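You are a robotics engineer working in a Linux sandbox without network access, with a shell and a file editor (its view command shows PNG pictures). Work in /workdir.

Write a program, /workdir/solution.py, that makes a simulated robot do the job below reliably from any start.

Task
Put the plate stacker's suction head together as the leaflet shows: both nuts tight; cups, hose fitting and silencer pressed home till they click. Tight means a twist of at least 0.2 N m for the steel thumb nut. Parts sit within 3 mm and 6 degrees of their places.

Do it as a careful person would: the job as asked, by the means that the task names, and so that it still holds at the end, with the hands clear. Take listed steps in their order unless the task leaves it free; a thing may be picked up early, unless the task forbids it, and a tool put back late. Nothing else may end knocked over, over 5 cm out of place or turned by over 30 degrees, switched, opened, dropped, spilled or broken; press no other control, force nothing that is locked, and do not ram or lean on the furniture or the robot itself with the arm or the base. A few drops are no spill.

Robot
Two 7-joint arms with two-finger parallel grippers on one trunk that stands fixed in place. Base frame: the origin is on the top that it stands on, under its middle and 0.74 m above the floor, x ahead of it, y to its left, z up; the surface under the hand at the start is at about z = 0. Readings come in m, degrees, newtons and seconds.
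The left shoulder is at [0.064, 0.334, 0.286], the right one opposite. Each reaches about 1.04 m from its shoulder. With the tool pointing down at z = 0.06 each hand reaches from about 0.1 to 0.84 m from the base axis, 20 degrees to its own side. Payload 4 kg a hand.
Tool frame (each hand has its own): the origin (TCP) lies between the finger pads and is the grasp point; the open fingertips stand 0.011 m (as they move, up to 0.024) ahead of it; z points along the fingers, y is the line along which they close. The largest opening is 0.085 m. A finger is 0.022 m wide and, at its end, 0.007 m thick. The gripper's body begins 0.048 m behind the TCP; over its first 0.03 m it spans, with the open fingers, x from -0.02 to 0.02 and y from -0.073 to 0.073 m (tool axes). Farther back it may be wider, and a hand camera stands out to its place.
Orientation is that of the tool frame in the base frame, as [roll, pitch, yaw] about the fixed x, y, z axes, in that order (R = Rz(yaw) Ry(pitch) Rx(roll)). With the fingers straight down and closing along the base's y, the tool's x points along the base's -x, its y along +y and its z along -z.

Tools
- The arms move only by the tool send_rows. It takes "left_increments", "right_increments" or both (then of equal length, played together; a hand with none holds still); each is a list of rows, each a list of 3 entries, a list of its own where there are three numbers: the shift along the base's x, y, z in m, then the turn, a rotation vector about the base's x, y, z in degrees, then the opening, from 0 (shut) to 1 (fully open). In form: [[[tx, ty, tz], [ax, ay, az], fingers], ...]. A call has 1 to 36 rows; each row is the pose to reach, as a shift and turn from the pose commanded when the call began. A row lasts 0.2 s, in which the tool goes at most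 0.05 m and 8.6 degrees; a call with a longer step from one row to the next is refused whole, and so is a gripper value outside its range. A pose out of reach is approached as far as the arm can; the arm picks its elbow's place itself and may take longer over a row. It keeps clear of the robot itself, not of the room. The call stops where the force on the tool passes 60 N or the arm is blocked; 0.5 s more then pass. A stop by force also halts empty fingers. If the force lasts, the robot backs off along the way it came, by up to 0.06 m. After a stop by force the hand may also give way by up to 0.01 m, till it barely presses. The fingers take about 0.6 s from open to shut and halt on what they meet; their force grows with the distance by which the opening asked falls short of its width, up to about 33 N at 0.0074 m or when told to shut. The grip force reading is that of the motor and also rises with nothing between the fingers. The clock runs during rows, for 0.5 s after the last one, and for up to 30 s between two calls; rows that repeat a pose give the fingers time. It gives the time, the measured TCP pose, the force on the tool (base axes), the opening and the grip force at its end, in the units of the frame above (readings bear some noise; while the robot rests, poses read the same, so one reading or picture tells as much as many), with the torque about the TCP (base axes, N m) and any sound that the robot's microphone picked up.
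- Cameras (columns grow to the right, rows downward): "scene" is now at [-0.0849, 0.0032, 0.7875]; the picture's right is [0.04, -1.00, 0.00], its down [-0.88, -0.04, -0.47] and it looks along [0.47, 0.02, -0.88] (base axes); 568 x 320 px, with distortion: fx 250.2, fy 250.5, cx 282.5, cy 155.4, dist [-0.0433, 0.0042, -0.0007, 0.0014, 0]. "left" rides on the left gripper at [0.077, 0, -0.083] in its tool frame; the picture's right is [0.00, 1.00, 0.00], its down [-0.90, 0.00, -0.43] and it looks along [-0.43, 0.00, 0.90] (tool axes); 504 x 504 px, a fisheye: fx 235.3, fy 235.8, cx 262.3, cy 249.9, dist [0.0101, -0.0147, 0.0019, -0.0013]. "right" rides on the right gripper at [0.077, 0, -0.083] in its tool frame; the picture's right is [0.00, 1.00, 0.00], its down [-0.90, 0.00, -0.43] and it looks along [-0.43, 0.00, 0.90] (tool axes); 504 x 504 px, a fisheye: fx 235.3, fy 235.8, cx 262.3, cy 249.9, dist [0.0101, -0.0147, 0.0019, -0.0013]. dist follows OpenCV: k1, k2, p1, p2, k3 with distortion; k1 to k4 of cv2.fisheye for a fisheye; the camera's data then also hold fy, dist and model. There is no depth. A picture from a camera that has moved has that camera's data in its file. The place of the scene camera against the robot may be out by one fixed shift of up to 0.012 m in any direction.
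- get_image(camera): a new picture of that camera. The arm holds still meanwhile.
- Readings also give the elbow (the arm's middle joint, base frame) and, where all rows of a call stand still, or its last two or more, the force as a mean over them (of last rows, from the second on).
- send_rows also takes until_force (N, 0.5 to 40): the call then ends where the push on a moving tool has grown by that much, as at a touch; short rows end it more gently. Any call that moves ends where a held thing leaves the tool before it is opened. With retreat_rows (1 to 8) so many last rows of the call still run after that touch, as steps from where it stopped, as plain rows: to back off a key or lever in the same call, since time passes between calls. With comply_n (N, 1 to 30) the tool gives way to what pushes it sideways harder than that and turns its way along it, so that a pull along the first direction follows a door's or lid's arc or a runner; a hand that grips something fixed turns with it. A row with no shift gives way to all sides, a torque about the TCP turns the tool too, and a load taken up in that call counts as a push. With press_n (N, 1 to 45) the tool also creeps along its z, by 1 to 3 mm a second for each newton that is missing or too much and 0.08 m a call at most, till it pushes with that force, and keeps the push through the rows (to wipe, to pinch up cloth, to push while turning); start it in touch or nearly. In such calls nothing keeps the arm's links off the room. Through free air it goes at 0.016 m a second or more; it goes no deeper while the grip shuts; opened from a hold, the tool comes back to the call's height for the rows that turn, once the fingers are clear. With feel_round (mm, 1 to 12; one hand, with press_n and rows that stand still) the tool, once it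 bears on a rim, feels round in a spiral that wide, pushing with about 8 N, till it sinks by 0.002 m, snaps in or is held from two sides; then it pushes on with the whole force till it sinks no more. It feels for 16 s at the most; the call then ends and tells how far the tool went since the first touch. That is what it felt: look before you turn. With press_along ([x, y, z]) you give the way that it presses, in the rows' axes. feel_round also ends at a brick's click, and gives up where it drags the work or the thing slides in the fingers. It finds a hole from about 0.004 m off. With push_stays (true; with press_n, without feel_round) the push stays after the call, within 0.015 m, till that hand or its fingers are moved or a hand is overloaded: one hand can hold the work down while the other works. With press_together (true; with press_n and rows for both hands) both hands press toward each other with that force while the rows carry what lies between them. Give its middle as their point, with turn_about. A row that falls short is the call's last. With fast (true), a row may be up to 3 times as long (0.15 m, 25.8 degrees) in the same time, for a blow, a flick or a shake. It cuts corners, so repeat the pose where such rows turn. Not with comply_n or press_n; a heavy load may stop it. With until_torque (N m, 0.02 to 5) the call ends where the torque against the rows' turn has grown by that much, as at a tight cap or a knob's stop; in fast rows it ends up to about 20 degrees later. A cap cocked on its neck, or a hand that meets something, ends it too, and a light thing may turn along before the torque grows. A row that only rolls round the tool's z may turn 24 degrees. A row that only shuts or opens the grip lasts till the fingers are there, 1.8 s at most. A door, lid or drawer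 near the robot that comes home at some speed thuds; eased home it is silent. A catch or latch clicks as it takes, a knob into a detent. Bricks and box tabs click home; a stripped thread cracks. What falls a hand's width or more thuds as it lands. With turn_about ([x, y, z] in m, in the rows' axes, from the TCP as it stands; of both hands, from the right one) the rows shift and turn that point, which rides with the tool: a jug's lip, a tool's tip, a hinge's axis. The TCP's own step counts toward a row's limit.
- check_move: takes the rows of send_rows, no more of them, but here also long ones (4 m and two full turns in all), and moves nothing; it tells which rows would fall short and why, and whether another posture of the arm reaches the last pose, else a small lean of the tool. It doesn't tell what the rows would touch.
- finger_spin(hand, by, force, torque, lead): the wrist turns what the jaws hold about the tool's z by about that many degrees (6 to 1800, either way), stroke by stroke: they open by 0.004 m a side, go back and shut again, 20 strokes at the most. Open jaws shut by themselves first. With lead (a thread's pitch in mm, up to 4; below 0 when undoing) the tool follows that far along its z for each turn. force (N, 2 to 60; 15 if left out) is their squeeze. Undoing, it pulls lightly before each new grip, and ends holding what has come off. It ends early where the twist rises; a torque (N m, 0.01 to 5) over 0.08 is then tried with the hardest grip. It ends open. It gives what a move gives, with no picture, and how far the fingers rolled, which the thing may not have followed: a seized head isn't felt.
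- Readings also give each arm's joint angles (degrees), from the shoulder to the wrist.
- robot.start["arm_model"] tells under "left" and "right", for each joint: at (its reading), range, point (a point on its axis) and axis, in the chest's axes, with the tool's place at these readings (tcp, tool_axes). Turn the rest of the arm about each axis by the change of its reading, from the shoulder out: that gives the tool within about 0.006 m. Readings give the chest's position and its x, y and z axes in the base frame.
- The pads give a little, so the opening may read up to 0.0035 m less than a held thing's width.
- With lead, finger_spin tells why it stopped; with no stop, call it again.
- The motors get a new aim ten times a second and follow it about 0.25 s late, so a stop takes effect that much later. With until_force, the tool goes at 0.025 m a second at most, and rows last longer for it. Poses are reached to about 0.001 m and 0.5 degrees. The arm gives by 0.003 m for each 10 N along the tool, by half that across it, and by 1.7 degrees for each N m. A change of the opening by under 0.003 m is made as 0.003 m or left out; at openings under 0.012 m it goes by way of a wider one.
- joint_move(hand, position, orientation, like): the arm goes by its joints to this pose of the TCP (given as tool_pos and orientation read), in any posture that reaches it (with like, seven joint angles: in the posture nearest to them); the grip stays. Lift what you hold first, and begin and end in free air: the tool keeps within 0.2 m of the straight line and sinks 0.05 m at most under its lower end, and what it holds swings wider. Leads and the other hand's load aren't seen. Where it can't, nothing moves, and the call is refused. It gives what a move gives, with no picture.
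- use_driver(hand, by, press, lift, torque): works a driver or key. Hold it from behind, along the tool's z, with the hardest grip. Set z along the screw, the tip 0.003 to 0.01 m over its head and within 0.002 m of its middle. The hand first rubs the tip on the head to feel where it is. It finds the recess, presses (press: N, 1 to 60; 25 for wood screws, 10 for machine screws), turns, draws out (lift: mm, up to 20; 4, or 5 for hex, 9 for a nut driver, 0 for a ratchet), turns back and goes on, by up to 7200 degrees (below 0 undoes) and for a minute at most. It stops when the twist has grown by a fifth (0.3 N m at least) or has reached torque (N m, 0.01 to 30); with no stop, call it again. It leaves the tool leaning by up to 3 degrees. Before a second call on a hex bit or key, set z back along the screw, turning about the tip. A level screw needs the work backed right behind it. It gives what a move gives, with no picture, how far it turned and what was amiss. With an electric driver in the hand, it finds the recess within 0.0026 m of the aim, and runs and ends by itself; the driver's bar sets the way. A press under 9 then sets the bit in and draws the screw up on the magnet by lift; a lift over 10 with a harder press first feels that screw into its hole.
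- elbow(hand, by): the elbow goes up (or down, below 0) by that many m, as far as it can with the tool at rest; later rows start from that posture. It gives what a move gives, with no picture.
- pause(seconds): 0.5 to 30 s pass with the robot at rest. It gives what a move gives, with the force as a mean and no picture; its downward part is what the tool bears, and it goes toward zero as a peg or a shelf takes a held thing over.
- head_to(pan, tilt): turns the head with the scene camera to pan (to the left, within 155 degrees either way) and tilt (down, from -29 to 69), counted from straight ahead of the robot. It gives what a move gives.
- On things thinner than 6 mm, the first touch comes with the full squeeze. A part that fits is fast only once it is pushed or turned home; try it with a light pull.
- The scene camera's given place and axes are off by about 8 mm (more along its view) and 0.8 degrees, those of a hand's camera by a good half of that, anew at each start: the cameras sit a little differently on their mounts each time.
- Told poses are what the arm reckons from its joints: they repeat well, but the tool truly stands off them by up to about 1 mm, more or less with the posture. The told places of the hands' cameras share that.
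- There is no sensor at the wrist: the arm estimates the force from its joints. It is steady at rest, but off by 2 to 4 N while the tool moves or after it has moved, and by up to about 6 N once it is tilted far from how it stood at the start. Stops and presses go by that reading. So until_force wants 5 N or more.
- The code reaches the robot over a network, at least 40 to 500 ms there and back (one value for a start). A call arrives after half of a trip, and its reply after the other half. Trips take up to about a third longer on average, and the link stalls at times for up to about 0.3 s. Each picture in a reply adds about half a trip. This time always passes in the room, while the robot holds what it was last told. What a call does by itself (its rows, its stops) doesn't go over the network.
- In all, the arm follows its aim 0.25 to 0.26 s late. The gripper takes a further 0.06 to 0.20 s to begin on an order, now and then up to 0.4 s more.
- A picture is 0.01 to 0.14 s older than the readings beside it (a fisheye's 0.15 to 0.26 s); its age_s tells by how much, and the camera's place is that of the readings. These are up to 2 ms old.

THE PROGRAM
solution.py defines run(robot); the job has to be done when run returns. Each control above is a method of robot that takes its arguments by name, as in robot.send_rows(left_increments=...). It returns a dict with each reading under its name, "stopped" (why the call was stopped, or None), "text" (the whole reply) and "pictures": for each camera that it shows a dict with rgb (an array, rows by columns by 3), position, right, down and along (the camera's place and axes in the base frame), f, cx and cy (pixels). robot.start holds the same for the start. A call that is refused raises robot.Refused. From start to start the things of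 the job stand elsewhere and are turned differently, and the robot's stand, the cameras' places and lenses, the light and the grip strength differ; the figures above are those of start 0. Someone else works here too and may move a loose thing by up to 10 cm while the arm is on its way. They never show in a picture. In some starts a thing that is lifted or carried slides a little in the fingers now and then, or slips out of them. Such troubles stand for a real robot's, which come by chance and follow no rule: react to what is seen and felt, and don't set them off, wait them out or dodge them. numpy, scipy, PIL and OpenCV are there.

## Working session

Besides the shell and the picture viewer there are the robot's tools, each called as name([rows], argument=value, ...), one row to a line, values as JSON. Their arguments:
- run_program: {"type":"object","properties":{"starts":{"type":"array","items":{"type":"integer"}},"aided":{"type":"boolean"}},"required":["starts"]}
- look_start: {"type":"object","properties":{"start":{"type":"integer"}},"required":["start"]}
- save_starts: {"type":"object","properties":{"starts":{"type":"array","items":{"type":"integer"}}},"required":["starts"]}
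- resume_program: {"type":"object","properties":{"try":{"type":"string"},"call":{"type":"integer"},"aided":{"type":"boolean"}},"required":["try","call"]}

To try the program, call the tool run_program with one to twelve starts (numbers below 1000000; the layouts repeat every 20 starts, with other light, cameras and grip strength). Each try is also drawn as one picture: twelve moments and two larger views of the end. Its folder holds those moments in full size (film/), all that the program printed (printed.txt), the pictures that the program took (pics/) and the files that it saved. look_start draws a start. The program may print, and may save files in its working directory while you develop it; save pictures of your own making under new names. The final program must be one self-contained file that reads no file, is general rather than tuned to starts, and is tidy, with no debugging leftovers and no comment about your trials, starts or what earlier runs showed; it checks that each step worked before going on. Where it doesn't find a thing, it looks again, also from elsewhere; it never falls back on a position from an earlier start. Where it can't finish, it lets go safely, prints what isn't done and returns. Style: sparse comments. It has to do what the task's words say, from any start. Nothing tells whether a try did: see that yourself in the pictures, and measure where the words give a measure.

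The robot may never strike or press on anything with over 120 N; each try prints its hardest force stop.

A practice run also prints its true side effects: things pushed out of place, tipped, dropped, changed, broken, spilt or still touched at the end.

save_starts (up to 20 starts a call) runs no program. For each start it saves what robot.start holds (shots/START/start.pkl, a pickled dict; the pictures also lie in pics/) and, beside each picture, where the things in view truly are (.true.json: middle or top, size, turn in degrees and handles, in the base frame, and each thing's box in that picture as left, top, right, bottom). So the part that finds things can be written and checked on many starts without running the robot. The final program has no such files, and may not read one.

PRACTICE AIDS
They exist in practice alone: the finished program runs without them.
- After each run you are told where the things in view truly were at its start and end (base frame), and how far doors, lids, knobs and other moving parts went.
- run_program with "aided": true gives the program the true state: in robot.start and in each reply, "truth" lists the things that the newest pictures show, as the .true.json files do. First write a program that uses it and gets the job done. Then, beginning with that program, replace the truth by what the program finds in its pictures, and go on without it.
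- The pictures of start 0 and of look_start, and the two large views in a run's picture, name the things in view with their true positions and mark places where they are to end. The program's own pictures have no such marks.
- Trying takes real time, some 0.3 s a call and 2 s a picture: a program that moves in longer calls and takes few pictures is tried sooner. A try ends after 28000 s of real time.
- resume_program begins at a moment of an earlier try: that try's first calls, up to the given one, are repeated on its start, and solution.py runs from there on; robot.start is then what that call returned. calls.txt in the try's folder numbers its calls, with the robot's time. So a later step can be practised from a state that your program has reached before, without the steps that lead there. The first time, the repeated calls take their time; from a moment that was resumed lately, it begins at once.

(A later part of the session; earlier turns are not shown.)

```bash
cd /workdir; cat src/e2_parts.py src/e3_sight.py
```

```text
# ---------------------------------------------------------------- the parts

class Grasp:
    """The tool's pose in a part's frame and the part's width between the pads."""

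    def __init__(self, tool, width, cost=0.0):
        self.tool, self.width, self.cost, self.short = tool, width, cost, 0.0
        self.corners = tool([(a, b * (width / 2 + 0.007), fingertip(width)) for a in (-0.011, 0.011) for b in (-1, 1)])
        self.low = self.corners[:, 2].min()


def tool_at(R, height, width, x, depth):
    """The tool's pose that has this height of a part's axis depth mm into the pads and x mm off their middle."""
    return Pose(height * EZ - R @ (x * MM, 0, fingertip(width) - depth * MM), R)


def between_pads(tool, width, heights):
    line = tool.local(heights[:, None] * EZ)
    return (np.abs(line[:, 0]) < 0.0105) & (line[:, 2] < fingertip(width) - 0.0005)


class Kind:
    """A turned part. Its outline lists (radius, height, skin up to the next point) in mm from foot to top.

    To seat it, the pads take it at one of the tilts between the heights of zone and stay above floor.
    In its seat it is sunk that deep. A soft part gives under each pad.
    """
    rolls = range(0, 360, 15)

    def __init__(self, name, outline, zone, width, sunk=0, floor=-99, bore=0, give=0,
                 tilts=(0, 15, -15, 30, -30, 40, 50, 60, -45, -60)):
        self.name, self.zone, self.width, self.tilts = name, np.array(zone) * MM, width * MM, tilts
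        self.sunk, self.floor, self.bore, self.give = sunk * MM, floor * MM, bore * MM, give * MM
        self.outline = np.array(outline)[:, :2] * MM
        self.radius, self.length = self.outline.max(0)
        self.sections = [(a, b, point[2]) for a, b, point in zip(self.outline, self.outline[1:], outline) if b[1] > a[1]]
        self.body = [rod(a[1] * EZ, b[1] * EZ, max(a[0], b[0]), skin) for a, b, skin in self.sections]
        self.core = [rod(a[1] * EZ, b[1] * EZ, min(a[0], b[0]) - 0.0002) for a, b, _ in self.sections]
        self.pieces = np.array([np.vstack([circle(z * EZ, r, 16)[0] for r, z in (a, b)]) for a, b, _ in self.sections])

    @property
    def size(self):
        """How far it reaches from its middle."""
        return np.linalg.norm(self.pieces - self.length / 2 * EZ, axis=-1).max()

    def rests(self):
        """The ways it can rest on a level top, as poses about its middle."""
        r, z = self.outline.T
        centre = np.average((z[1:] + z[:-1]) / 2, weights=(r[1:] + r[:-1]) ** 2 * np.diff(z))
        pitch = min(np.radians(np.arange(-25, 25.1, 0.5)), key=lambda a: (r * np.cos(a) - (z - centre) * np.sin(a)).max())
        lying = [about_z(yaw) @ (np.cos(pitch), 0, np.sin(pitch)) for yaw in range(0, 360, 15)]
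        return [self.resting(frame_of(axis)) for axis in (EZ, -EZ, *lying)]

    def steady_rests(self):
        """The upright and the lying rests in which it may be set down."""
        upright = [rest for rest in self.rests() if rest.axis[2] > 0.9 and self.outline[0, 0] > 0.006]
        lying = [rest for rest in self.rests() if abs(rest.axis[2]) < 0.9]
        return upright[::3], lying[::2]

    def tipped(self, rest):
        """The pose, on the way from standing on its head, from which it falls into a lying rest."""
        return self.resting(frame_of(unit(rest.axis * (1, 1, 0)) - 0.3 * EZ))

    def resting(self, R):
        pose = Pose(-R[:, 2] * self.length / 2, R)
        r, z = self.outline.T
        return pose.shifted(-(pose.p[2] + z * R[2, 2] - r * np.hypot(*R[:2, 2])).min() * EZ)

    def edges(self, eye):
        """Rims and side outlines as seen from eye, in the part's own frame."""
        curves = [circle(z * EZ, r, int(r / 0.0003)) for r, z in self.outline]
        curves += [circle(z * EZ, self.bore, 14) for z in (0, self.length) if self.bore]
        for (r0, z0), (r1, z1), _ in self.sections:
            cosine = (r0 + (r1 - r0) / (z1 - z0) * (eye[2] - z0)) / np.hypot(*eye[:2])
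            for side in (1, -1) if abs(cosine) < 0.9 and z1 - z0 > 0.003 else ():
                out = turn(side * np.arccos(cosine) * EZ) @ unit(eye * (1, 1, 0))
                curves.append(stroke(r0 * out + z0 * EZ, r1 * out + z1 * EZ, int((z1 - z0) / 0.0015)))
        return joined(curves)

    @functools.cache
    def seating_grasps(self):
        """Per tilt a list of grasps across the zone, best first. Some have to let go short of the seat."""
        choices, span = [], np.ptp(self.zone)
        for tilt in self.tilts:
            found = []
            for x, depth in itertools.product(range(-10, 11, 2), range(15)):
                grasp = Grasp(tool_at(attitude(0, tilt), self.zone.mean(), self.width, x, depth), self.width)
                contact = between_pads(grasp.tool, self.width, np.linspace(*self.zone, 40)).mean() * span
                grasp.short = max(0.0, self.sunk + 0.0012 - grasp.low)
                grasp.cost = ((tilt / 50) ** 2 * (1 if tilt > 0 else 1.6) + abs(tilt) / 50 + grasp.short / 0.008 + abs(x) / 20
                              + 2 * (1 - min(1.0, contact / min(span - 0.002, 0.018))) + depth / 1000)
                if contact > min(0.007, 0.7 * span) and grasp.low > self.floor and grasp.short <= max(0.6 * self.sunk, 0):
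                    found.append(grasp)
            choices.append(sorted(found, key=lambda grasp: grasp.cost))
        return choices

    @functools.cache
    def staging_grasps(self):
        """Lists of grasps anywhere across the part or on its ends, for setting it down again."""
        choices, heights = [], np.arange(0.0005, self.length, 0.001)
        radii = np.interp(heights, self.outline[:, 1], self.outline[:, 0])
        for tilt, height in itertools.product((0, 30, 45, 60, 75, 90, 105, 120, 135, 150, -30, -60, -90, -120, -150), heights[3::4]):
            R, found = attitude(0, tilt), []
            for x, depth in itertools.product((0, 6, -6) if self.length < 0.025 else (0,), range(10, 0, -1)):
                held = radii[between_pads(tool_at(R, height, self.width, x, depth), self.width, heights)]
                contact, width = (held > held.max() - 0.001 - self.give).sum(), 2 * held.max()
                if contact > 5:
                    cost = 2 * (1 - min(1.0, contact / 9)) + 100 * (self.width - width) + 20 * abs(height - self.zone.mean())
                    cost = max(cost, 0) + 0.01 * abs(depth - 6) + 0.04 * abs(x)
                    found.append(Grasp(tool_at(R, height, width, x, depth), width, cost))
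            choices.append(sorted(found, key=lambda grasp: grasp.cost))
        for lean in (0, 20, -20):
            R = attitude(0, 90) @ about_z(90) @ turn(np.radians(lean) * EY)
            choices.append([Grasp(tool_at(R, self.length / 2, self.length, 0, depth), self.length, 1.2) for depth in range(8, 1, -1)])
        return choices


class Plate(Kind):
    rolls = (0, 180)

    def __init__(self):
        super().__init__('keeper plate', [(28, 0, STEEL), (28, 6, STEEL)], zone=(0, 6), width=56, sunk=-8, tilts=(0,))
        self.body = self.core = [block((-94, 94), (-28, 28), (0, 6), DARK)]
        self.pieces = np.array([block((x, x + 47), (-28, 28), (0, 6)).surface(1) for x in range(-94, 94, 47)])
        self.sections = self.sections * len(self.pieces)

    def rests(self):
        return [Pose(R=about_z(yaw)) for yaw in range(0, 180, 5)]

    def staging_grasps(self):
        return self.seating_grasps()

    def edges(self, eye):
        top = self.length * (eye[2] > 0)
        holes = [circle((y, x, top), r, 18) for places, r in ((BORES, 0.00575), (STUDS, 0.0045)) for x, y in places]
        return joined(rectangle(0.094, 0.028, top, 0.004) + holes)


FILTER = Kind('dust filter', [(9.5, 0, DARK), (11, 2, DARK), (11, 4, PLEATS), (11, 28, DARK), (11, 38, DARK)],
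              zone=(26, 38), width=22, sunk=24)
BUSH = Kind('guide bush', [(8, 0, BRASS), (8, 23, BRASS), (11, 23, BRASS), (11, 32, BRASS)],
            zone=(23, 32), width=22, sunk=23, bore=4.4)
STEM = Kind('plunger stem', [(4, 0, STEEL), (4, 26, STEEL), (8, 26, STEEL), (8, 30, STEEL), (5, 30, STEEL), (5, 55, STEEL),
                             (3.25, 55, STEEL), (3.25, 65, STEEL)], zone=(33, 55), width=10, sunk=26, floor=32)
NUT = Kind('thumb nut', [(8, 0, STEEL), (8, 4, STEEL), (12.7, 4, STEEL), (12.7, 15, STEEL)],
           zone=(4, 15), width=25, bore=4, tilts=(0,))
CUP = Kind('suction cup', [(8, 0, RED), (8, 9, RED), (12, 13, RED), (10, 17, RED), (14, 22, RED)],
           zone=(12, 22), width=28, give=5, tilts=(0,))
FITTING = Kind('hose fitting', [(5, 0, STEEL), (5, 12.5, STEEL), (7.5, 12.5, STEEL), (7.5, 21, BLUE), (8.3, 21, BLUE),
                                (8.3, 37, BLUE)], zone=(21, 37), width=16.6, sunk=12.5)
SILENCER = Kind('silencer', [(5, 0, BRASS), (5, 12.5, BRASS), (8, 12.5, BRASS), (8, 24, BRONZE), (7.5, 24, BRONZE),
                             (4.5, 44, BRONZE)], zone=(12.5, 24), width=16, sunk=12.5)
PLATE = Plate()
STOCK = {FILTER: 1, BUSH: 4, STEM: 4, PLATE: 1, NUT: 2, CUP: 4, FITTING: 1, SILENCER: 1}
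ALIKE = [[BUSH, SILENCER], [NUT, FILTER, STEM], [CUP], [FITTING], [PLATE]]


class Part:
    """Its pose has the origin at the middle of the foot and z toward the top.

    A sure part is known without pictures, a fixed one counts as scenery, and one that is askew may lean unseen.
    """

    def __init__(self, kind, pose, sure=False):
        self.kind, self.pose, self.sure = kind, pose, sure
        self.range, self.fixed, self.askew = np.inf, False, False

    @property
    def middle(self):
        return self.pose(self.kind.length / 2 * EZ)

    def shapes(self):
        return [shape.placed(self.pose) for shape in self.kind.body]

    def surface(self, spacing):
        return np.vstack([shape.surface(spacing) for shape in self.shapes()])

    def moved(self, v):
        """The pose after a shift and a turn about the part's middle."""
        R = turn(v[3:6])
        return Pose(self.middle + v[:3] + R @ (self.pose.p - self.middle), R @ self.pose.R)


# ---------------------------------------------------------------- finding parts

# Per skin: weight, mean and spread of log brightness, log red/green and log blue/green, all relative to the table.
LOOKS = {
    TABLE: [(3.0, (0, 0, 0), (0.08, 0.016, 0.022))],
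    SHADE: [(0.4, (-0.35, 0.005, -0.01), (0.2, 0.025, 0.04))],
    STEEL: [(0.6, (-0.1, -0.085, 0.19), (0.42, 0.03, 0.05)), (0.4, (-0.55, -0.02, 0.05), (0.28, 0.035, 0.07))],
    DARK: [(1.0, (-0.95, -0.06, 0.16), (0.35, 0.04, 0.08)), (0.3, (-1.8, 0, 0.05), (0.5, 0.1, 0.2))],
    PLEATS: [(0.5, (-0.2, -0.03, 0.08), (0.3, 0.022, 0.04))],
    BRASS: [(0.6, (-0.3, 0.14, -0.7), (0.35, 0.06, 0.22)), (0.4, (-1.1, 0.24, -1.0), (0.5, 0.13, 0.38))],
    BRONZE: [(0.5, (-0.5, 0.22, -0.3), (0.3, 0.07, 0.11))],
    BLUE: [(1.0, (-0.55, -0.55, 0.68), (0.4, 0.16, 0.16))],
    RED: [(1.0, (-0.65, 0.74, -0.4), (0.45, 0.16, 0.22))],
}
MAY_SHOW = [(TABLE, SHADE, 1), (STEEL, SHADE, 1), (STEEL, DARK, 0.6), (STEEL, PLEATS, 0.5), (DARK, STEEL, 0.3), (PLEATS, SHADE, 0.5),
            (PLEATS, STEEL, 0.3), (BRASS, BRONZE, 0.4), (BRONZE, BRASS, 0.2)]
PASSES_FOR = {TABLE: [TABLE], STEEL: [STEEL, DARK, BLUE, PLEATS, TABLE], BLUE: [BLUE, DARK], DARK: [DARK, STEEL],
              PLEATS: [PLEATS, STEEL, DARK], BRASS: [BRASS, BRONZE, DARK], BRONZE: [BRONZE, BRASS],
              RED: [RED, BRONZE, DARK], OTHER: list(range(SHADE))}
RANGE = 0.4


def grown(mask, by):
    return cv2.dilate(mask.astype(np.uint8), cv2.getStructuringElement(cv2.MORPH_ELLIPSE, (2 * by + 1,) * 2)) > 0


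def backdrop(view, shapes):
    """Per pixel the distance to the nearest of the shapes, and its skin."""
    h, w = view.rgb.shape[:2]
    uv = np.stack(np.meshgrid(np.arange(0.5, w, 2), np.arange(0.5, h, 2)), -1)
    rays = view.rays(uv)
    depth, skin = np.full(uv.shape[:2], 9.0, np.float32), np.full(uv.shape[:2], OTHER, np.uint8)
    for shape in shapes + view.robot:
        away, size = shape.pose.p - view.cam.p, np.linalg.norm(shape.half)
        i = np.nonzero(rays @ away > (np.sqrt(away @ away - size ** 2) if away @ away > size ** 2 else -np.inf))
        far = shape.hit(view.cam.p, rays[i])
        skin[i] = np.where(far < depth[i], shape.skin, skin[i])
        depth[i] = np.minimum(far, depth[i])
    skin[~view.inside(uv, 3)], depth[~view.inside(uv, 3)] = OTHER, 0
    return [cv2.resize(layer, (w, h), interpolation=cv2.INTER_NEAREST) for layer in (depth, skin)]


def skin_odds(view, table):
    """How likely each pixel shows each skin, with the light taken from the table around it."""
    log = np.log(view.rgb + 4)
    colour = np.dstack([log.mean(-1), log[..., 0] - log[..., 1], log[..., 2] - log[..., 1]])
    colour -= np.median(colour[table], 0)
    plain = np.float32(table & (np.abs(colour) < (0.45, 0.04, 0.055)).all(-1))[..., None]
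    small = cv2.resize(np.dstack([colour * plain, plain]), (63, 63), interpolation=cv2.INTER_AREA)
    light = cv2.resize(cv2.GaussianBlur(small, (0, 0), 2.5), colour.shape[1::-1])
    colour -= light[..., :3] / (light[..., 3:] + 0.02)
    odds = np.array([sum(weight / np.prod(spread) * np.exp(-0.5 * (((colour - np.float32(mean)) / np.float32(spread)) ** 2).sum(-1))
                         for weight, mean, spread in LOOKS[skin]) for skin in sorted(LOOKS)], np.float32)
    odds /= odds.sum(0) + 0.02
    mixed = odds.copy()
    for skin, look, share in MAY_SHOW:
        mixed[skin] += share * odds[look]
    return mixed[:SHADE]


def appraise(view, shapes):
    """Notes in the view how much each pixel speaks for each skin and against what the shapes would show there."""
    view.depth, skin = backdrop(view, shapes)
    table = (skin == TABLE) & (view.depth < 0.6)
    odds = skin_odds(view, table if table.sum() > 500 else skin != OTHER)
    near = {s: grown(skin == s, 7 if s == OTHER else 2) for s in PASSES_FOR}
    passes = np.zeros(odds.shape, bool)
    for s, mask in near.items():
        passes[PASSES_FOR[s]] |= mask
    passes[[STEEL, DARK, PLEATS]] |= near[BLUE] & near[TABLE]
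    expected = np.where(passes, odds, 0).max(0)
    view.gain = np.float16(np.log(odds + 0.05) - np.log(expected + 0.05))
    view.gain[:, skin == OTHER] = 0
    view.table = np.float16(odds[TABLE])
    return view


def paint(view, kind, pose):
    """The pixels that the part would cover in the picture, and their skins."""
    uv = view.project(pose(kind.pieces))
    corner = np.floor(uv.min((0, 1))).astype(int)
    w, h = np.ceil(uv.max((0, 1))).astype(int) - corner + 1
    patch = np.zeros((h, w), np.uint8)
    eye = pose.local(view.cam.p)[2]
    for i in np.argsort([-abs((a[1] + b[1]) / 2 - eye) for a, b, _ in kind.sections]):
        cv2.fillConvexPoly(patch, cv2.convexHull(np.int32((uv[i] - corner) * 16)), kind.sections[i][2], shift=4)
    rows, columns = np.nonzero(patch)
    return rows + corner[1], columns + corner[0], patch[rows, columns]


def evidence(view, kind, pose, shifts, taken=None):
    """The gain of each pixel of the part for each shift of it; nan where it is hidden."""
    middle = pose(kind.length / 2 * EZ)
    rows, columns, skins = paint(view, kind, pose)
    thin = 1 + len(rows) // 500
    du, dv = np.int32(np.round(view.project(middle + shifts) - view.project(middle))).T
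    h, w = view.depth.shape
    at = np.clip(rows[::thin] + dv[:, None], 0, h - 1), np.clip(columns[::thin] + du[:, None], 0, w - 1)
    gain = np.float32(view.gain[skins[::thin], at[0], at[1]])
    hidden = view.depth[at] < np.linalg.norm(middle - view.cam.p) - 0.6 * np.abs(kind.pieces).max() - 0.005
    return np.where(hidden if taken is None else hidden | taken[at], np.nan, gain), thin


def support(views, kind, pose, shifts, taken):
    total = np.zeros(len(shifts))
    for view in views:
        gain, thin = evidence(view, kind, pose, shifts, taken.get(view))
        total += np.nansum(gain, 1) * thin
    return total


def verdict(view, part):
    """Whether the part shows where it is believed to be: its mean gain, or None where the view cannot tell."""
    if not watching([view], part.middle):
        return None
    gain = evidence(view, part.kind, part.pose, grid(0.002, 0.001))[0]
    gain = gain[np.nansum(gain, 1).argmax()]
    telling = np.abs(np.nan_to_num(gain)) > 0.5
    return float(gain[telling].mean()) if telling.mean() > 0.4 else None


def watching(views, point):
    found = []
    for view in views:
        uv, far = view.project(point), np.linalg.norm(point - view.cam.p)
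        if far < RANGE and view.inside(uv, 15) and view.depth[int(uv[1]), int(uv[0])] > far - 0.02:
            found.append(view)
    return found


def witnesses(views, part):
    """The newest view, and the three nearest of the others that show something at the part's place."""
    near = sorted(watching(views[1:], part.middle), key=lambda view: np.linalg.norm(view.cam.p - part.middle))
    return views[:1] + list(itertools.islice((view for view in near if (verdict(view, part) or 0) > -1), 3))


def covered(view, parts):
    mask = np.zeros(view.depth.shape, bool)
    for part in parts:
        if view.inside(view.project(part.middle), -80):
            rows, columns, _ = paint(view, part.kind, part.pose)
            mask[np.clip(rows, 0, mask.shape[0] - 1), np.clip(columns, 0, mask.shape[1] - 1)] = True
    return mask


def blobs(view, parts):
    """Patches that neither the station nor a known part accounts for: their ray, area and share of each skin."""
    odd = (view.gain[1:].max(0) > 1.5) & ~grown(covered(view, parts), 3) & (view.depth < RANGE)
    odd = cv2.morphologyEx(np.uint8(odd), cv2.MORPH_CLOSE, np.ones((3, 3), np.uint8))
    odd = cv2.morphologyEx(odd, cv2.MORPH_OPEN, np.ones((3, 3), np.uint8))
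    n, labels, stats, centres = cv2.connectedComponentsWithStats(odd)
    for i in 1 + np.argsort(-stats[1:, 4]):
        mask = labels == i
        area = stats[i, 4] * (np.median(view.depth[mask]) / view.f[0]) ** 2
        if area > 1.1e-4:
            yield view.rays(centres[i]), area, np.bincount(view.gain[1:, mask].argmax(0) + 1, minlength=8) / mask.sum()


def levels(fixtures, point):
    """Heights of the tops under and next to a point."""
    rays = unit(np.array([(x, y, -1) for x in (-0.004, 0, 0.004) for y in (-0.004, 0, 0.004)]))
    tops = 2 + np.min([s.hit(np.r_[point[:2], 2], rays) for s in fixtures if s.skin != OTHER], 0) * rays[:, 2]
    return {round(z, 3) for z in tops if -0.01 < z < 0.08}


def identify(views, ray, kinds, fixtures, others):
    """The resting part of one of the kinds that best accounts for what the first view shows along the ray."""
    first, taken = views[0], {}
    taken[first] = covered(first, others)

    def at_height(z):
        return first.cam.p + ray * (z - first.cam.p[2]) / min(ray[2], -0.1)

    floors = [z for z in set().union(*(levels(fixtures, at_height(z)) for z in (0.01, 0.025, 0.04, 0.06, 0.08)))
              if z in levels(fixtures, at_height(z + 0.012))]
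    guesses = []
    for kind in kinds:
        shifts = grid(0.05, 0.005) if kind is PLATE else grid(0.014, 0.002)
        for rest, z in itertools.product(kind.rests(), floors + [0.012] * (kind is PLATE)):
            pose = rest.shifted(at_height(z + rest(kind.length / 2 * EZ)[2]) * (1, 1, 0) + z * EZ)
            total = support([first], kind, pose, shifts, taken)
            guesses.append((total.max(), Part(kind, pose.shifted(shifts[total.argmax()]))))
    if not guesses:
        return None
    guesses.sort(key=lambda guess: -guess[0])
    views = witnesses(views, guesses[0][1])
    taken.update({view: covered(view, others) for view in views[1:]})
    best, found, tried = 0.0, None, collections.Counter()
    for total, part in guesses:
        sort = part.kind, round(part.pose.axis[2])
        tried[sort] += 1
        if tried[sort] <= 4 and total > 0.55 * guesses[0][0]:
            total = score(views, part, taken) * (1 if part.pose.axis[2] > 0.9 else 0.9)
            if total > best:
                best, found = total, part
                part.range = min(np.linalg.norm(view.cam.p - part.middle) for view in views) if len(views) > 2 else RANGE
    return found


def settle(views, part, taken):
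    """Shifts and turns the part on its support to where the views back it best."""
    for reach, yaws in ((0.006, (0,)), (0.002, (0, -7, 7)), (0.001, (0, -3, 3))):
        shifts = grid(reach, 0.001)
        level = abs(part.pose.axis[2]) > 0.99 and part.kind is not PLATE
        poses = [part.moved(np.r_[0, 0, 0, 0, 0, np.radians(yaw) * (0.3 if part.kind is PLATE else 1)]) for yaw in yaws[:1 if level else 3]]
        totals = np.array([support(views, part.kind, pose, shifts, taken) for pose in poses])
        i, k = np.unravel_index(totals.argmax(), totals.shape)
        part.pose = poses[i].shifted(shifts[k])
    return totals.max()


def sharpness(view, part):
    """How much of the part's outline lies on edges of the picture, from 0 to 1."""
    points, tangents = part_edges(view, part.kind, part.pose, [])
    if len(points) < 10:
        return 0.5
    steps = view.steps(*view.normals(part.pose(points), tangents @ part.pose.R.T), np.array([-0.7, 0, 0.7])).max(1)
    return float((steps / (steps + 8)).mean())


def score(views, part, taken):
    return settle(views, part, taken) * np.mean([sharpness(view, part) for view in views])


def likely_kinds(area, shares):
    if area > 0.0016 and shares[[STEEL, DARK]].sum() > 0.7:
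        return [PLATE]
    kinds = [BUSH, SILENCER] * int(shares[BRASS] + shares[BRONZE] > 0.25) + [CUP] * int(shares[RED] > 0.25)
    return kinds + [FITTING] * int(shares[BLUE] > 0.15) + [NUT, FILTER, STEM] * int(shares[[STEEL, DARK, PLEATS]].sum() > 0.6)


def part_edges(view, kind, pose, shapes):
    points, tangents = kind.edges(pose.local(view.cam.p))
    seen = view.in_sight(pose(points), shapes) & view.in_sight(pose(points), [s.placed(pose) for s in kind.core], 0.0004)
    return points[seen], tangents[seen]


def refine(views, part, spread, shapes, reaches=(3, 2, 1.5)):
    """Fits the part's outline to the views; all but the first may be off by a little. Returns the share that fits."""
    def place(v, i):
        return part.moved(v).shifted(v[3 + 3 * i:6 + 3 * i] * (i > 0)), views[i].cam

    spread = np.r_[spread, [0.0005] * 3 * (len(views) - 1)]
    v, share = fit_edges(views, place, lambda v, i: part_edges(views[i], part.kind, place(v, i)[0], shapes),
                         np.zeros(len(spread)), spread, reaches)
    part.pose = part.moved(v)
    return share


def measure(views, part, others, shapes):
    """Pins down the pose of a resting part; one that lies may also lean on something."""
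    views = witnesses(views, part)
    taken = {view: covered(view, others) for view in views}
    kind, spread = part.kind, np.r_[0.002, 0.002, 0.0004, np.radians([0.3, 0.3, 3])]
    if abs(part.pose.axis[2]) < 0.95:
        centred = kind.resting(part.pose.R)
        floor = part.middle - centred(kind.length / 2 * EZ)
        level = unit(np.cross(EZ, part.pose.axis))
        props = [s for s in shapes if top_of(s) > floor[2] + 0.002]
        propped = clearance(props, part.surface(0.004)[None])[0] < 0.002
        leans = (0, 8, -8, 16, -16, 24, -24, 32, -32) if propped else (0,)
        options = [Part(kind, kind.resting(turn(np.radians(lean) * level) @ part.pose.R).shifted(floor)) for lean in leans]
        scores = np.array([score(views, option, taken) for option in options])
        gaps = clearance(props, np.array([option.surface(0.004) for option in options]))
        odds = np.exp(np.minimum(gaps + 0.0015, 0) / 0.006) * np.where(np.equal(leans, 0), 1, np.where(gaps < 0.002, 0.93, 0.7))
        best = np.argmax(scores * odds)
        part.pose, part.askew = options[best].pose, best > 0 or gaps[0] < -0.0015
        spread = np.r_[0.002, 0.002, 0.0007, np.radians([2, 2, 4] if part.askew else [0.5, 0.5, 4])]
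    elif kind is not STEM:
        settle(views, part, taken)
    return refine(views[:3], part, spread, shapes)


def shows_at(view, part, shapes):
    """Whether the part's outline shows in the picture at its height, give or take a little."""
    trial = Part(part.kind, part.pose)
    share = refine([view], trial, np.r_[0.0007, 0.0007, 0.002, np.radians([1, 1, 0.3])], shapes, (2.5, 1.5))
    return share > 0.45 and np.linalg.norm(trial.middle - part.middle) < 0.0022


def bar_offset(view, station, shapes):
    """How far the bar shows from where it is reckoned to be; this takes out the error of the arm's posture."""
    visible = station_edges(view, station, bar_outline(), shapes)
    v, share = fit_edges([view], lambda v, i: (station.shifted(v), view.cam), lambda v, i: visible, np.zeros(3),
                         [0.001] * 3, (2.5, 1.5))
    return v if share > 0.5 and len(visible[0]) > 40 else np.zeros(3)


def find_leaflet(views, station):
    """The middle of the leaflet's lower edge: there is table in front of it and beside it, but not on it."""
    slope = turn(np.radians(30) * EY)
    edge = [(0, y, 0.004) for y in np.linspace(-0.2, 0.2, 21)]
    sides = np.array([(0, y, z) for y in (-0.21, 0.21) for z in np.linspace(0.01, 0.08, 8)])
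    inner = np.vstack([np.add(edge, 0.004 * EZ), sides * (1, 0.975, 1)]) @ slope.T
    outer = np.vstack([np.add(edge, -0.008 * EX), (sides * (1, 1.025, 1)) @ slope.T])
    pose, best = station * Pose((0.24, 0, 0)), 0.0
    for shifts, yaws in ((grid(0.12, 0.008), range(-16, 17, 2)), (grid(0.008, 0.002), (-1, -0.5, 0, 0.5, 1))):
        scores = np.zeros((len(yaws), len(shifts)))
        for view, (i, yaw) in itertools.product(views, enumerate(yaws)):
            turned = Pose(pose.p, about_z(yaw) @ pose.R)
            table = np.float32(view.table) * (view.depth > 0.12) * (view.depth < 2)
            clear = np.float32(view.depth > 0.12)
            a, b = (view.project(turned(points) + shifts[:, None]) for points in (outer, inner))
            scores[i] += ((sample(table, a) - sample(table, b)) * sample(clear, a) * sample(clear, b)).sum(1)
        i, k = np.unravel_index(scores.argmax(), scores.shape)
        pose, best = Pose(pose.p + shifts[k], about_z(yaws[i]) @ pose.R), scores.max()
    return pose if best > 25 else None
```

```bash
cd /workdir; cat src/g_cell.py src/h_planner.py
```

```text
# ---------------------------------------------------------------- moving about the station

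SWIVELS = (0, 25, -25, 50, -50, 75, -75)


def stack(poses):
    return np.array([pose.p for pose in poses]), np.array([pose.R for pose in poses])


def spread_out(points, p, R):
    return points @ R.transpose(0, 2, 1) + p[:, None]


def between(a, b, step, joints=7):
    return np.linspace(a, b, int(np.abs(b - a)[:joints].max() / step) + 2)


class Cell:
    """Both arms, what stands around them, and moves that keep clear of it."""

    def __init__(self, robot):
        self.robot = robot
        self.arms = [Arm(robot, 'left'), Arm(robot, 'right')]
        self.station = self.plate = None
        self.fixtures = POST + UNSEEN
        self.leaflet = []
        self.parts, self.views, self.failed = [], [], []

    def other(self, arm):
        return self.arms[arm is self.arms[0]]

    def scenery(self, but=()):
        return self.fixtures + self.leaflet + [s for part in self.parts if part not in but for s in part.shapes()]

    def obstacles(self, arm, but=()):
        rival = self.other(arm)
        return self.scenery(but) + [rival.column(), rival.upright()]

    def loose(self, kind=None):
        return [part for part in self.parts if not part.fixed and kind in (None, part.kind)]

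    def observe(self, view):
        """Brings the list of loose parts up to date with a new picture."""
        appraise(view, self.scenery(self.loose()))
        self.views = [view] + self.views[:19]
        for part in self.loose():
            gain = verdict(view, part)
            far = np.linalg.norm(part.middle - view.cam.p) / part.range
            if gain is not None and (gain < -0.3 or (not part.sure and far < (1.1 if gain < 0.8 else 0.9))):
                self.parts.remove(part)
                if gain > -1.5:
                    self.recognise(unit(part.middle - view.cam.p), next(k for k in ALIKE if part.kind in k))
        for ray, area, shares in blobs(view, self.loose()):
            self.recognise(ray, likely_kinds(area, shares))
        return view

    def recognise(self, ray, kinds):
        kinds = [kind for kind in kinds if sum(part.sure for part in self.parts if part.kind is kind) < STOCK[kind]]
        part = identify(self.views, ray, kinds, self.scenery(self.loose()), self.loose())
        if part and (verdict(self.views[0], part) or 0) > 0.8:
            if all(shape.distance(part.middle) > 0.002 for other in self.parts for shape in other.shapes()):
                self.parts.append(part)

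    def limb_gap(self, arm, q, shapes):
        points = arm.chain.forward(q)[0]
        return clearance(shapes + [BEHIND_POST], *limb_spheres(points), enough=0.06)

    def postures(self, arm, poses, rises, near=None):
        """For each pose the best joint angles at the last of the rises above it, and their cost."""
        chain, (p, R) = arm.chain, stack(poses)
        q, good = chain.postures(p, R, SWIVELS)
        n = q.shape[1]
        q, good, p, R = q.reshape(-1, 7), good.ravel(), np.repeat(p, n, 0), np.repeat(R, n, 0)
        good &= q[:, 0] * arm.outward > np.radians(-80)
        cost = np.where(good, 0.5 * np.abs(q[:, 2]) + 0.15 * np.abs(q[:, 4]) + 0.3 * (q[:, 5] < 0), np.inf)
        shapes = self.fixtures + self.leaflet + [self.other(arm).column(), self.other(arm).upright()]
        for rise in (0, *rises):
            i = np.flatnonzero(np.isfinite(cost) & (chain.margins(q).min(1) > 0))
            if not len(i):
                return q[::n], np.full(len(poses), np.inf)
            q[i], reached = chain.track(q[i], p[i] + rise * EZ, R[i])
            margin, gap = chain.margins(q[i]), self.limb_gap(arm, q[i], shapes)
            penalty = (np.maximum(1 - margin / (25, 15, 25, 10, 25, 15, 25), 0) ** 2).sum(1) + (0.06 - gap) * 10
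            good = reached & (margin > (6, 6, 6, 1.5, 6, 4, 6)).all(1) & (gap > 0.01)
            cost, before = np.full(len(q), np.inf), cost
            cost[i] = np.where(good, before[i] + penalty / (1 + len(rises)), np.inf)
        cost += 0.12 * np.abs(q - (arm.q if near is None else near)).max(1)
        best = cost.reshape(-1, n).argmin(1) + n * np.arange(len(poses))
        return q[best], cost[best]

    def gaps(self, arm, q):
        """How far the arm and its load stay from all else in each of the postures."""
        points, _, R = arm.chain.forward(q)
        shapes = self.scenery() + self.other(arm).shapes()
        local, radii = arm.spheres()
        hand = clearance(shapes + [arm.column()], spread_out(local, points[:, -1], R), radii)
        return np.minimum(hand, self.limb_gap(arm, q, shapes))

    def detours(self, arm, q):
        """Postures around q through which a way may lead: higher up, tucked in and swung aside."""
        chain, rises = arm.chain, np.array([0.05, 0.12, 0.22])[:, None]
        pose = chain.pose(q)
        higher = chain.track(np.tile(q, (3, 1)), pose.p + rises * EZ, np.tile(pose.R, (3, 1, 1)), 6)[0]
        tucked = np.r_[q[0], np.radians([-5, 0, 95, 0, 90]), q[6]]
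        swung = [p + np.radians([pan, 0, 0, 0, 0, 0, 0]) for p in (*higher, tucked) for pan in (0, 20, -20, 50, -50)]
        swung = np.clip(swung, chain.low + 0.04, chain.high - 0.04)
        return swung[self.gaps(arm, swung) > 0.012]

    def waypoints(self, arm, goal):
        """The shortest clear way to a posture, in pieces that the robot will not bend much."""
        nodes = np.vstack([arm.q, goal, self.detours(arm, arm.q), self.detours(arm, goal)])
        lengths = np.linalg.norm((nodes[:, None] - nodes) * (1, 1, 1, 1, 0.5, 0.5, 0.3), axis=-1) + 0.2
        needs = np.minimum(self.gaps(arm, nodes) - 0.002, 0.02)

        @functools.cache
        def clear(i, k):
            return self.gaps(arm, between(nodes[i], nodes[k], 0.04)).min() >= min(needs[i], max(needs[k], 0))

        while True:
            before, way = dijkstra(lengths, indices=0, return_predecessors=True)[1], [1]
            if before[1] < 0:
                raise Trouble(f'there is no clear way for the {arm.side} arm')
            while way[0]:
                way.insert(0, before[way[0]])
            blocked = next((leg for leg in zip(way, way[1:]) if not clear(*leg)), None)
            if not blocked:
                return [q for i, k in zip(way, way[1:]) for q in between(nodes[i], nodes[k], 1.1, 6)[1:]]
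            lengths[blocked] = np.inf

    def travel(self, arm, goal):
        """Goes by the joints to a posture in free air, after the other arm has made way."""
        if not self.other(arm).parked:
            self.park(self.other(arm))
        self.follow(arm, goal)

    def follow(self, arm, goal):
        """Where the robot refuses a joint move, a piece of the same way is gone in rows."""
        for _ in range(10):
            try:
                for q in self.waypoints(arm, goal):
                    if arm.swing(q)['stopped']:
                        raise Trouble(arm.reply['stopped'])
                return
            except Refusal:
                far = np.abs(q - arm.q).max()
                if arm.line(arm.chain.pose(arm.q + (q - arm.q) * min(1, 0.3 / far)), 0.015)['stopped']:
                    raise Trouble(arm.reply['stopped']) from None
                if far < 0.3 and np.allclose(q, goal):
                    return
        raise Trouble(f'the {arm.side} arm does not get there')

    def park(self, arm):
        self.follow(arm, np.r_[np.radians([85 * arm.outward, 0, 0, 100, 0, 80]), np.clip(arm.q[6], -2.6, 2.6)])
        arm.parked = True

    def look(self, arm):
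        """A picture from the arm's camera at rest."""
        picture = self.robot.get_image(camera=arm.side)['pictures'][arm.side]
        own = [s.placed(arm.pose) for s in sum(gripper_shapes(arm.width), [])]
        body = own + [arm.column()] + self.other(arm).shapes()
        return View(picture, arm.pose * arm.mount, arm.pose, arm.width, body)

    def vantage(self, arm, point, distance, avoid=()):
        """A posture from which the camera sees the point well, from another side than the places to avoid."""
        poses, costs = [], []
        for yaw, tilt, aside in itertools.product(range(0, 360, 30), (-25, -10, 5, 20), (0.0, 0.35)):
            R = attitude(yaw, tilt)
            ray = R @ turn(aside * EY) @ arm.mount.axis
            poses.append(Pose(point - distance * ray - R @ arm.mount.p, R))
            same = sum(max(0.0, 1 - angle(ray, point - place) / 30) for place in avoid)
            costs.append((angle(ray, -EZ) / 40) ** 2 + 0.3 * aside + abs(tilt) / 150 + 2 * same)
        p, R = stack(poses)
        shapes = self.obstacles(arm) + [arm.column()]
        local, radii = arm.spheres(0.085)
        free = clearance(shapes, spread_out(local, p, R), radii) > 0.02
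        back = unit(p + R @ arm.mount.p - point)
        blocked = sum(np.any([s.hit(point + 0.02 * d + 0.012 * EZ, back) < distance for s in self.fixtures + shapes[-6:]], 0)
                      for d in (EX, -EX, EY, -EY))
        q, cost = self.postures(arm, poses, ())
        cost = np.where(free, cost + costs + 0.4 * blocked, np.inf)
        return q[cost.argmin()], cost.min()

    def look_at(self, point, distance, avoid=()):
        options = [(*self.vantage(arm, point, distance, avoid), arm) for arm in self.arms if not arm.held]
        for q, cost, arm in sorted(options, key=lambda option: option[1] + 0.5 * option[2].parked):
            if np.isfinite(cost):
                with contextlib.suppress(Trouble):
                    self.travel(arm, q)
                    if arm.width < 0.08:
                        arm.set_width(0.085)
                    return self.observe(self.look(arm))
        return None

    def find_station(self):
        """Finds the blue fixture plate roughly with the scene camera."""
        self.park(self.arms[1])
        self.park(self.arms[0])
        for pan in (None, 0, 35, -35):
            if pan is not None:
                self.robot.head_to(pan=pan, tilt=62)
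            picture = self.robot.get_image(camera='scene')['pictures']['scene']
            pose = rough_station(View(picture, camera_pose(picture)))
            if pose:
                return self.set_station(pose)
        raise Trouble('the fixture was not found')

    def set_station(self, pose):
        self.station = pose
        self.fixtures = POST + [s.placed(pose) for s in FIXTURES]
        self.leaflet = leaflet_shapes(pose * Pose((0.24, 0, 0)), spare=0.04)

    def calibrate(self, arm, first):
        """Measures from turned views of the bar how the camera sits on the hand, and where the bar is for this arm."""
        views = []
        side = np.sign(arm.chain.foot[1])
        for yaw, y, z, tilt in ((0, 0.0, 0.13, 0), (90, 0.0, 0.15, 0), (180, 0.0, 0.13, 0), (150, 0.02, 0.17, -15)):
            poses = [self.station * Pose((0, y * side + dy, z), attitude(yaw * s, tilt)) for s in (1, -1) for dy in (0, -0.05 * side)]
            q, cost = self.postures(arm, poses, ())
            if np.isfinite(cost.min()):
                self.travel(arm, q[(cost + (0, 0.5, 0, 0.5)).argmin()])
                arm.set_width(0.085)
                views.append(self.look(arm))
        if len(views) < 3:
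            raise Trouble('the bar is out of reach')
        mount, bar, share = fit_mount(views, arm.mount, self.station)
        if share < 0.6:
            raise Trouble('the bar does not show as expected')
        arm.mount = mount
        if first:
            self.set_station(Pose(bar.p * (1, 1, 0), bar.R))
        arm.bias = arm.bias + self.station.p - bar.p
        for view in views:
            view.cam = view.tool.shifted(self.station.p - bar.p) * mount
        return views

    def survey(self):
        self.find_station()
        views = [view for arm in self.arms for view in self.calibrate(arm, arm is self.arms[0])]
        leaflet = find_leaflet([appraise(view, self.fixtures) for view in views], self.station)
        if leaflet:
            self.leaflet = leaflet_shapes(leaflet)
        self.parts = [Part(STEM, self.station * Pose(place), True) for place in STEM_RACK]
        self.plate = Part(PLATE, self.station * PLATE_REST, True)
        self.plate.fixed = True
        self.parts.append(self.plate)
        for view in views:
            self.observe(view)

    def failures(self, part):
        return sum(np.linalg.norm((pose.p - part.middle)[:2]) < 0.05 for pose in self.failed)

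    def search(self, kind, near):
        """Looks over the table, from near outward and then again from other sides, till a likely part of the kind shows."""
        spots = self.station(np.array(list(itertools.product((-0.3, -0.14, 0.0, 0.15, 0.3), np.linspace(-0.5, 0.5, 6), [0]))))
        spots = sorted([near * (1, 1, 0), *spots], key=lambda spot: np.linalg.norm(spot - near))
        places = collections.defaultdict(list)
        for distance, (i, spot) in itertools.product((0.27, 0.22), enumerate(spots)):
            if any(self.failures(part) % 5 < 4 for part in self.loose(kind)):
                return
            view = self.look_at(spot, distance, places[i])
            if view:
                places[i].append(view.cam.p)


# ---------------------------------------------------------------- choosing how to take a part and set it down

HOVER = 0.05


class Stance:
    """One way to have the tool at a part: the part's pose, the tool's, the opening, and the posture above it."""

    def __init__(self, part, tool, opening, cost):
        self.part, self.tool, self.opening, self.cost, self.q = part, tool, opening, cost, None


class Plan:
    """Its aim is to seat the part, to stage it on the table or to drag it; onward is the cost of what remains."""

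    def __init__(self, aim, arm, grasp, pick, place):
        self.aim, self.arm, self.grasp, self.pick, self.place, self.onward = aim, arm, grasp, pick, place, 20.0
        self.cost = grasp.cost + pick.cost + place.cost + 0.4 * arm.parked


def rolled(kind, pose):
    """The poses that a part's symmetry makes equal; on a lying part some have their y axis level."""
    if kind is not PLATE:
        y = unit(np.cross(EZ, pose.axis)) if abs(pose.axis[2]) < 0.97 else unit(np.cross(pose.axis, EX))
        pose = Pose(pose.p, np.column_stack([np.cross(y, pose.axis), y, pose.axis]))
    return [pose * Pose(R=about_z(roll)) for roll in kind.rolls]


def verticals(poses):
    return np.array([np.r_[pose.R[2], pose.p[2]] for pose in poses]).reshape(-1, 4)


def leanings(ups, grasp):
    """The cost of the hand's lean for each of the part's verticals; inf where it leans too far or meets the table."""
    _, y, z = (ups[:, :3] @ grasp.tool.R).T
    low = (ups[:, :3] @ grasp.corners.T).min(1) + ups[:, 3]
    return np.where((z < -0.45) & (np.abs(y) < 0.3) & (low > 0.0009), 1.5 * (1 + z) + 4 * np.abs(y), np.inf)


def free_stances(grasp, poses, shapes, margins=(0.0,), shift=None):
    """Those of the part's poses at which the hand, open by a margin, can come down from above and go on by shift."""
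    leans = leanings(verticals(poses), grasp)
    pairs, best = [(poses[i], poses[i] * grasp.tool) for i in np.flatnonzero(np.isfinite(leans))], {}
    way = [rise * EZ for rise in (0, 0.006, 0.016, 0.03, HOVER)]
    way += [] if shift is None else [*np.linspace(0.2 * shift, shift, 5), shift + 0.02 * EZ, shift + HOVER * EZ]
    for rank, margin in enumerate(margins if pairs else ()):
        opening = min(0.085, grasp.width + 2 * margin)
        local, radii = gripper_spheres(opening)
        p, R = stack([tool for _, tool in pairs])
        points = spread_out(local, p, R)
        raised = [s for s in shapes if s.skin != TABLE]
        gaps = np.array([clearance(raised, points + offset, radii + 0.003 * (radii > 0.01), 0.012) for offset in way])
        for i in np.flatnonzero((gaps.min(0) > 0.0009) & ((points[..., 2] - radii).min(1) > 0.0007)):
            cost = 1.5 * (1 - min(gaps[1:, i].min() / 0.007, 1)) ** 2 + 0.4 * rank + leans[np.isfinite(leans)][i]
            if i not in best or cost < best[i].cost:
                best[i] = Stance(*pairs[i], opening, cost)
    return list(best.values())


def best_stance(cell, arm, stances, rise, near=None):
    if not stances:
        return None
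    p, R = stack([s.tool for s in stances])
    local, radii = gripper_spheres(stances[0].opening)
    points = spread_out(local[radii > 0], p, R)
    columns = [a.column() for a in cell.arms] + [cell.other(arm).upright()]
    gaps = np.minimum(*(clearance(columns, points + up * EZ, radii[radii > 0]) for up in (0, rise)))
    q, cost = cell.postures(arm, [s.tool for s in stances], (rise / 2, rise), near)
    cost = np.where(gaps > 0.004, cost + [s.cost for s in stances] + 30 * (0.03 - gaps), np.inf)
    for failed in cell.failed:
        cost += 1.5 * (np.linalg.norm(p - failed.p, axis=1) < 0.03) * ((R * failed.R).sum((1, 2)) > 2.7)
    i = cost.argmin()
    if not np.isfinite(cost[i]):
        return None
    chosen = Stance(stances[i].part, stances[i].tool, stances[i].opening, cost[i])
    chosen.q = q[i]
    return chosen


def best_hand(cell, stances):
    options = [(arm, stance) for arm in cell.arms for stance in [best_stance(cell, arm, stances, HOVER)] if stance]
    return min(options, key=lambda option: option[1].cost + option[0].parked, default=(None, None))


def free_spots(cell, part, toward):
    """Places on the table with room around them, the handiest first and well apart from each other."""
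    room = part.kind.size + 0.06
    spots = cell.station(grid(0.45, 0.025))
    shapes = [s for s in cell.scenery([part]) if s.skin != TABLE] + [arm.column() for arm in cell.arms]
    gaps = clearance(shapes, spots[:, None] + 0.008 * EZ, enough=room)
    reach = np.array([np.abs(np.linalg.norm((spots - arm.chain.foot)[:, :2], axis=1) - 0.45) for arm in cell.arms])
    cost = 8 * (room - gaps) + np.maximum(reach - 0.12, 0).sum(0) + 0.5 * np.linalg.norm(spots - toward, axis=1)
    cost[(gaps < room - 0.04) | (TABLE_TOP.distance(cell.station.local(spots) - 0.05 * EZ) > -0.049)] = np.inf
    while np.isfinite(cost.min()):
        spot = spots[cost.argmin()]
        cost[np.linalg.norm(spots - spot, axis=1) < 0.1] = np.inf
        yield spot


class Planner:
    """Ways to bring one part somewhere with one hand, from where it is or from any of the given poses."""

    def __init__(self, cell, part, poses=None):
        self.cell, self.part, self.kind, self.shapes = cell, part, part.kind, cell.scenery([part])
        self.starts = [start for pose in poses or [part.pose] for start in rolled(part.kind, pose)]
        self.picks = functools.cache(self.picks)

    def picks(self, grasp):
        stances = free_stances(grasp, self.starts, self.shapes, (0.007, 0.004, 0.002))
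        return [(arm, pick) for arm in self.cell.arms for pick in [best_stance(self.cell, arm, stances, HOVER)] if pick]

    def plan(self, aim, choices, goals, rise=HOVER):
        """The cheapest way to one of the goal poses, coming down from rise above it. A few of each list of grasps are tried."""
        ends, least, plans = [pose for goal in goals for pose in rolled(self.kind, goal)], {}, []
        sides = verticals(self.starts), verticals(ends)
        for grasps in choices:
            costs = ((g, g.cost + sum(leanings(ups, g).min(initial=np.inf) for ups in sides)) for g in grasps)
            least.update(itertools.islice((entry for entry in costs if np.isfinite(entry[1])), 0, 5, 2))
        for grasp in sorted(least, key=least.get):
            if len(plans) > 9 or any(plan.cost < least[grasp] + 0.8 for plan in plans):
                break
            poses = [pose.shifted(grasp.short * EZ) for pose in ends]
            places = free_stances(grasp, poses, self.shapes, (0.003,)) if self.picks(grasp) else []
            for arm, pick in self.picks(grasp) if places else ():
                place = best_stance(self.cell, arm, places, rise, pick.q)
                plans += [Plan(aim, arm, grasp, pick, place)] if place else []
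        return min(plans, key=lambda plan: plan.cost, default=None)

    def seating(self, seat):
        return self.plan('seat', self.kind.seating_grasps(), [self.cell.station * seat.pose], seat.rise)

    def setting_down(self, goals):
        return self.plan('stage', self.kind.staging_grasps(), goals)

    def staging(self, seat):
        """A plan that sets the part down on the table where and how it is best seated from, or else stood up from."""
        spots = list(itertools.islice(free_spots(self.cell, self.part, self.cell.station(seat.pose.p)), 7))
        plans, (upright, lying) = [], self.kind.steady_rests()
        topples = self.part.pose.axis[2] < -0.7 and self.kind is not NUT
        let_go = [self.kind.tipped(rest) for rest in lying] if topples else lying
        for rests, goals in ((upright, upright), (lying, let_go)):
            anyhow = self.setting_down([goal.shifted(spot) for goal in goals for spot in spots[:3]])
            for spot in spots if anyhow else ():
                there = Planner(self.cell, self.part, [rest.shifted(spot) for rest in rests])
                onward = there.seating(seat) or rests is lying and there.setting_down([rest.shifted(spot) for rest in upright])
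                if not onward:
                    continue
                i = np.argmax([rest.axis @ onward.pick.part.axis for rest in rests])
                plan = self.setting_down([goals[i].shifted(spot)])
                if plan:
                    plan.onward = onward.cost + 4 * (onward.aim == 'stage')
                    plans.append(plan)
                    if plan.onward < 4 or len(plans) > 2:
                        return min(plans, key=lambda plan: plan.onward + 0.5 * plan.cost)
        return min(plans, key=lambda plan: plan.onward + 0.5 * plan.cost, default=anyhow)

    def ways_out(self):
        """Level shifts that keep the part off everything, first those that leave it the most room."""
        points = self.part.surface(0.005)
        shapes = [s for s in self.shapes if top_of(s) > points[:, 2].min() + 0.003] + [arm.column() for arm in self.cell.arms]
        shifts = np.array([far * about_z(yaw) @ EX for far in (0.02, 0.04, 0.065) for yaw in range(0, 360, 15)])
        gaps = np.array([clearance(shapes, points + share * shifts[:, None], enough=0.05) for share in np.linspace(0, 1, 9)])
        ends = self.cell.station.local(self.part.middle + shifts) * (1, 1, 0) - 0.04 * EZ
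        free = (gaps.min(0) > min(gaps[0, 0], 0) - 0.001) & (TABLE_TOP.distance(ends) < -0.039)
        return [shifts[i] for i in np.argsort(0.1 * np.linalg.norm(shifts, axis=1) - gaps[-1]) if free[i]]

    def dragging(self):
        """A plan that draws the part into the open with the shut fingertips on its top."""
        body, heights = self.part.shapes(), np.arange(0.003, self.kind.length, 0.005)
        above = self.part.pose(heights[:, None] * EZ) * (1, 1, 0) + EZ
        tops = {tuple(np.round(p - (min(s.hit(p, -EZ) for s in body) - 0.0012) * EZ, 4)) for p in above}
        poses = [Pose(top, about_z(yaw)) for top in tops for yaw in range(0, 360, 15)]
        for shift, tilt in itertools.product(self.ways_out()[:12], (0, 25, -25, 45)):
            grasp = Grasp(tool_at(attitude(0, tilt), 0.0, 0.0, -11 * np.sign(tilt), 0), 0.0)
            stances = free_stances(grasp, [s.part for s in free_stances(grasp, poses, body)], self.shapes, shift=shift)
            for stance in stances:
                stance.cost += 30 * np.linalg.norm(stance.part.p - self.part.middle)
            arm, pick = best_hand(self.cell, stances)
            if pick:
                return Plan('drag', arm, grasp, pick, Stance(self.part.pose.shifted(shift), pick.tool.shifted(shift), 0.0, 0.0))
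        return None

    def best(self, seat):
        direct = self.seating(seat)
        staged = None if direct and direct.cost < 5.5 and not self.part.askew else self.staging(seat)
        if direct and not (staged and (self.part.askew or staged.onward + 1.2 < direct.cost)):
            return direct
        return staged or self.dragging()
```

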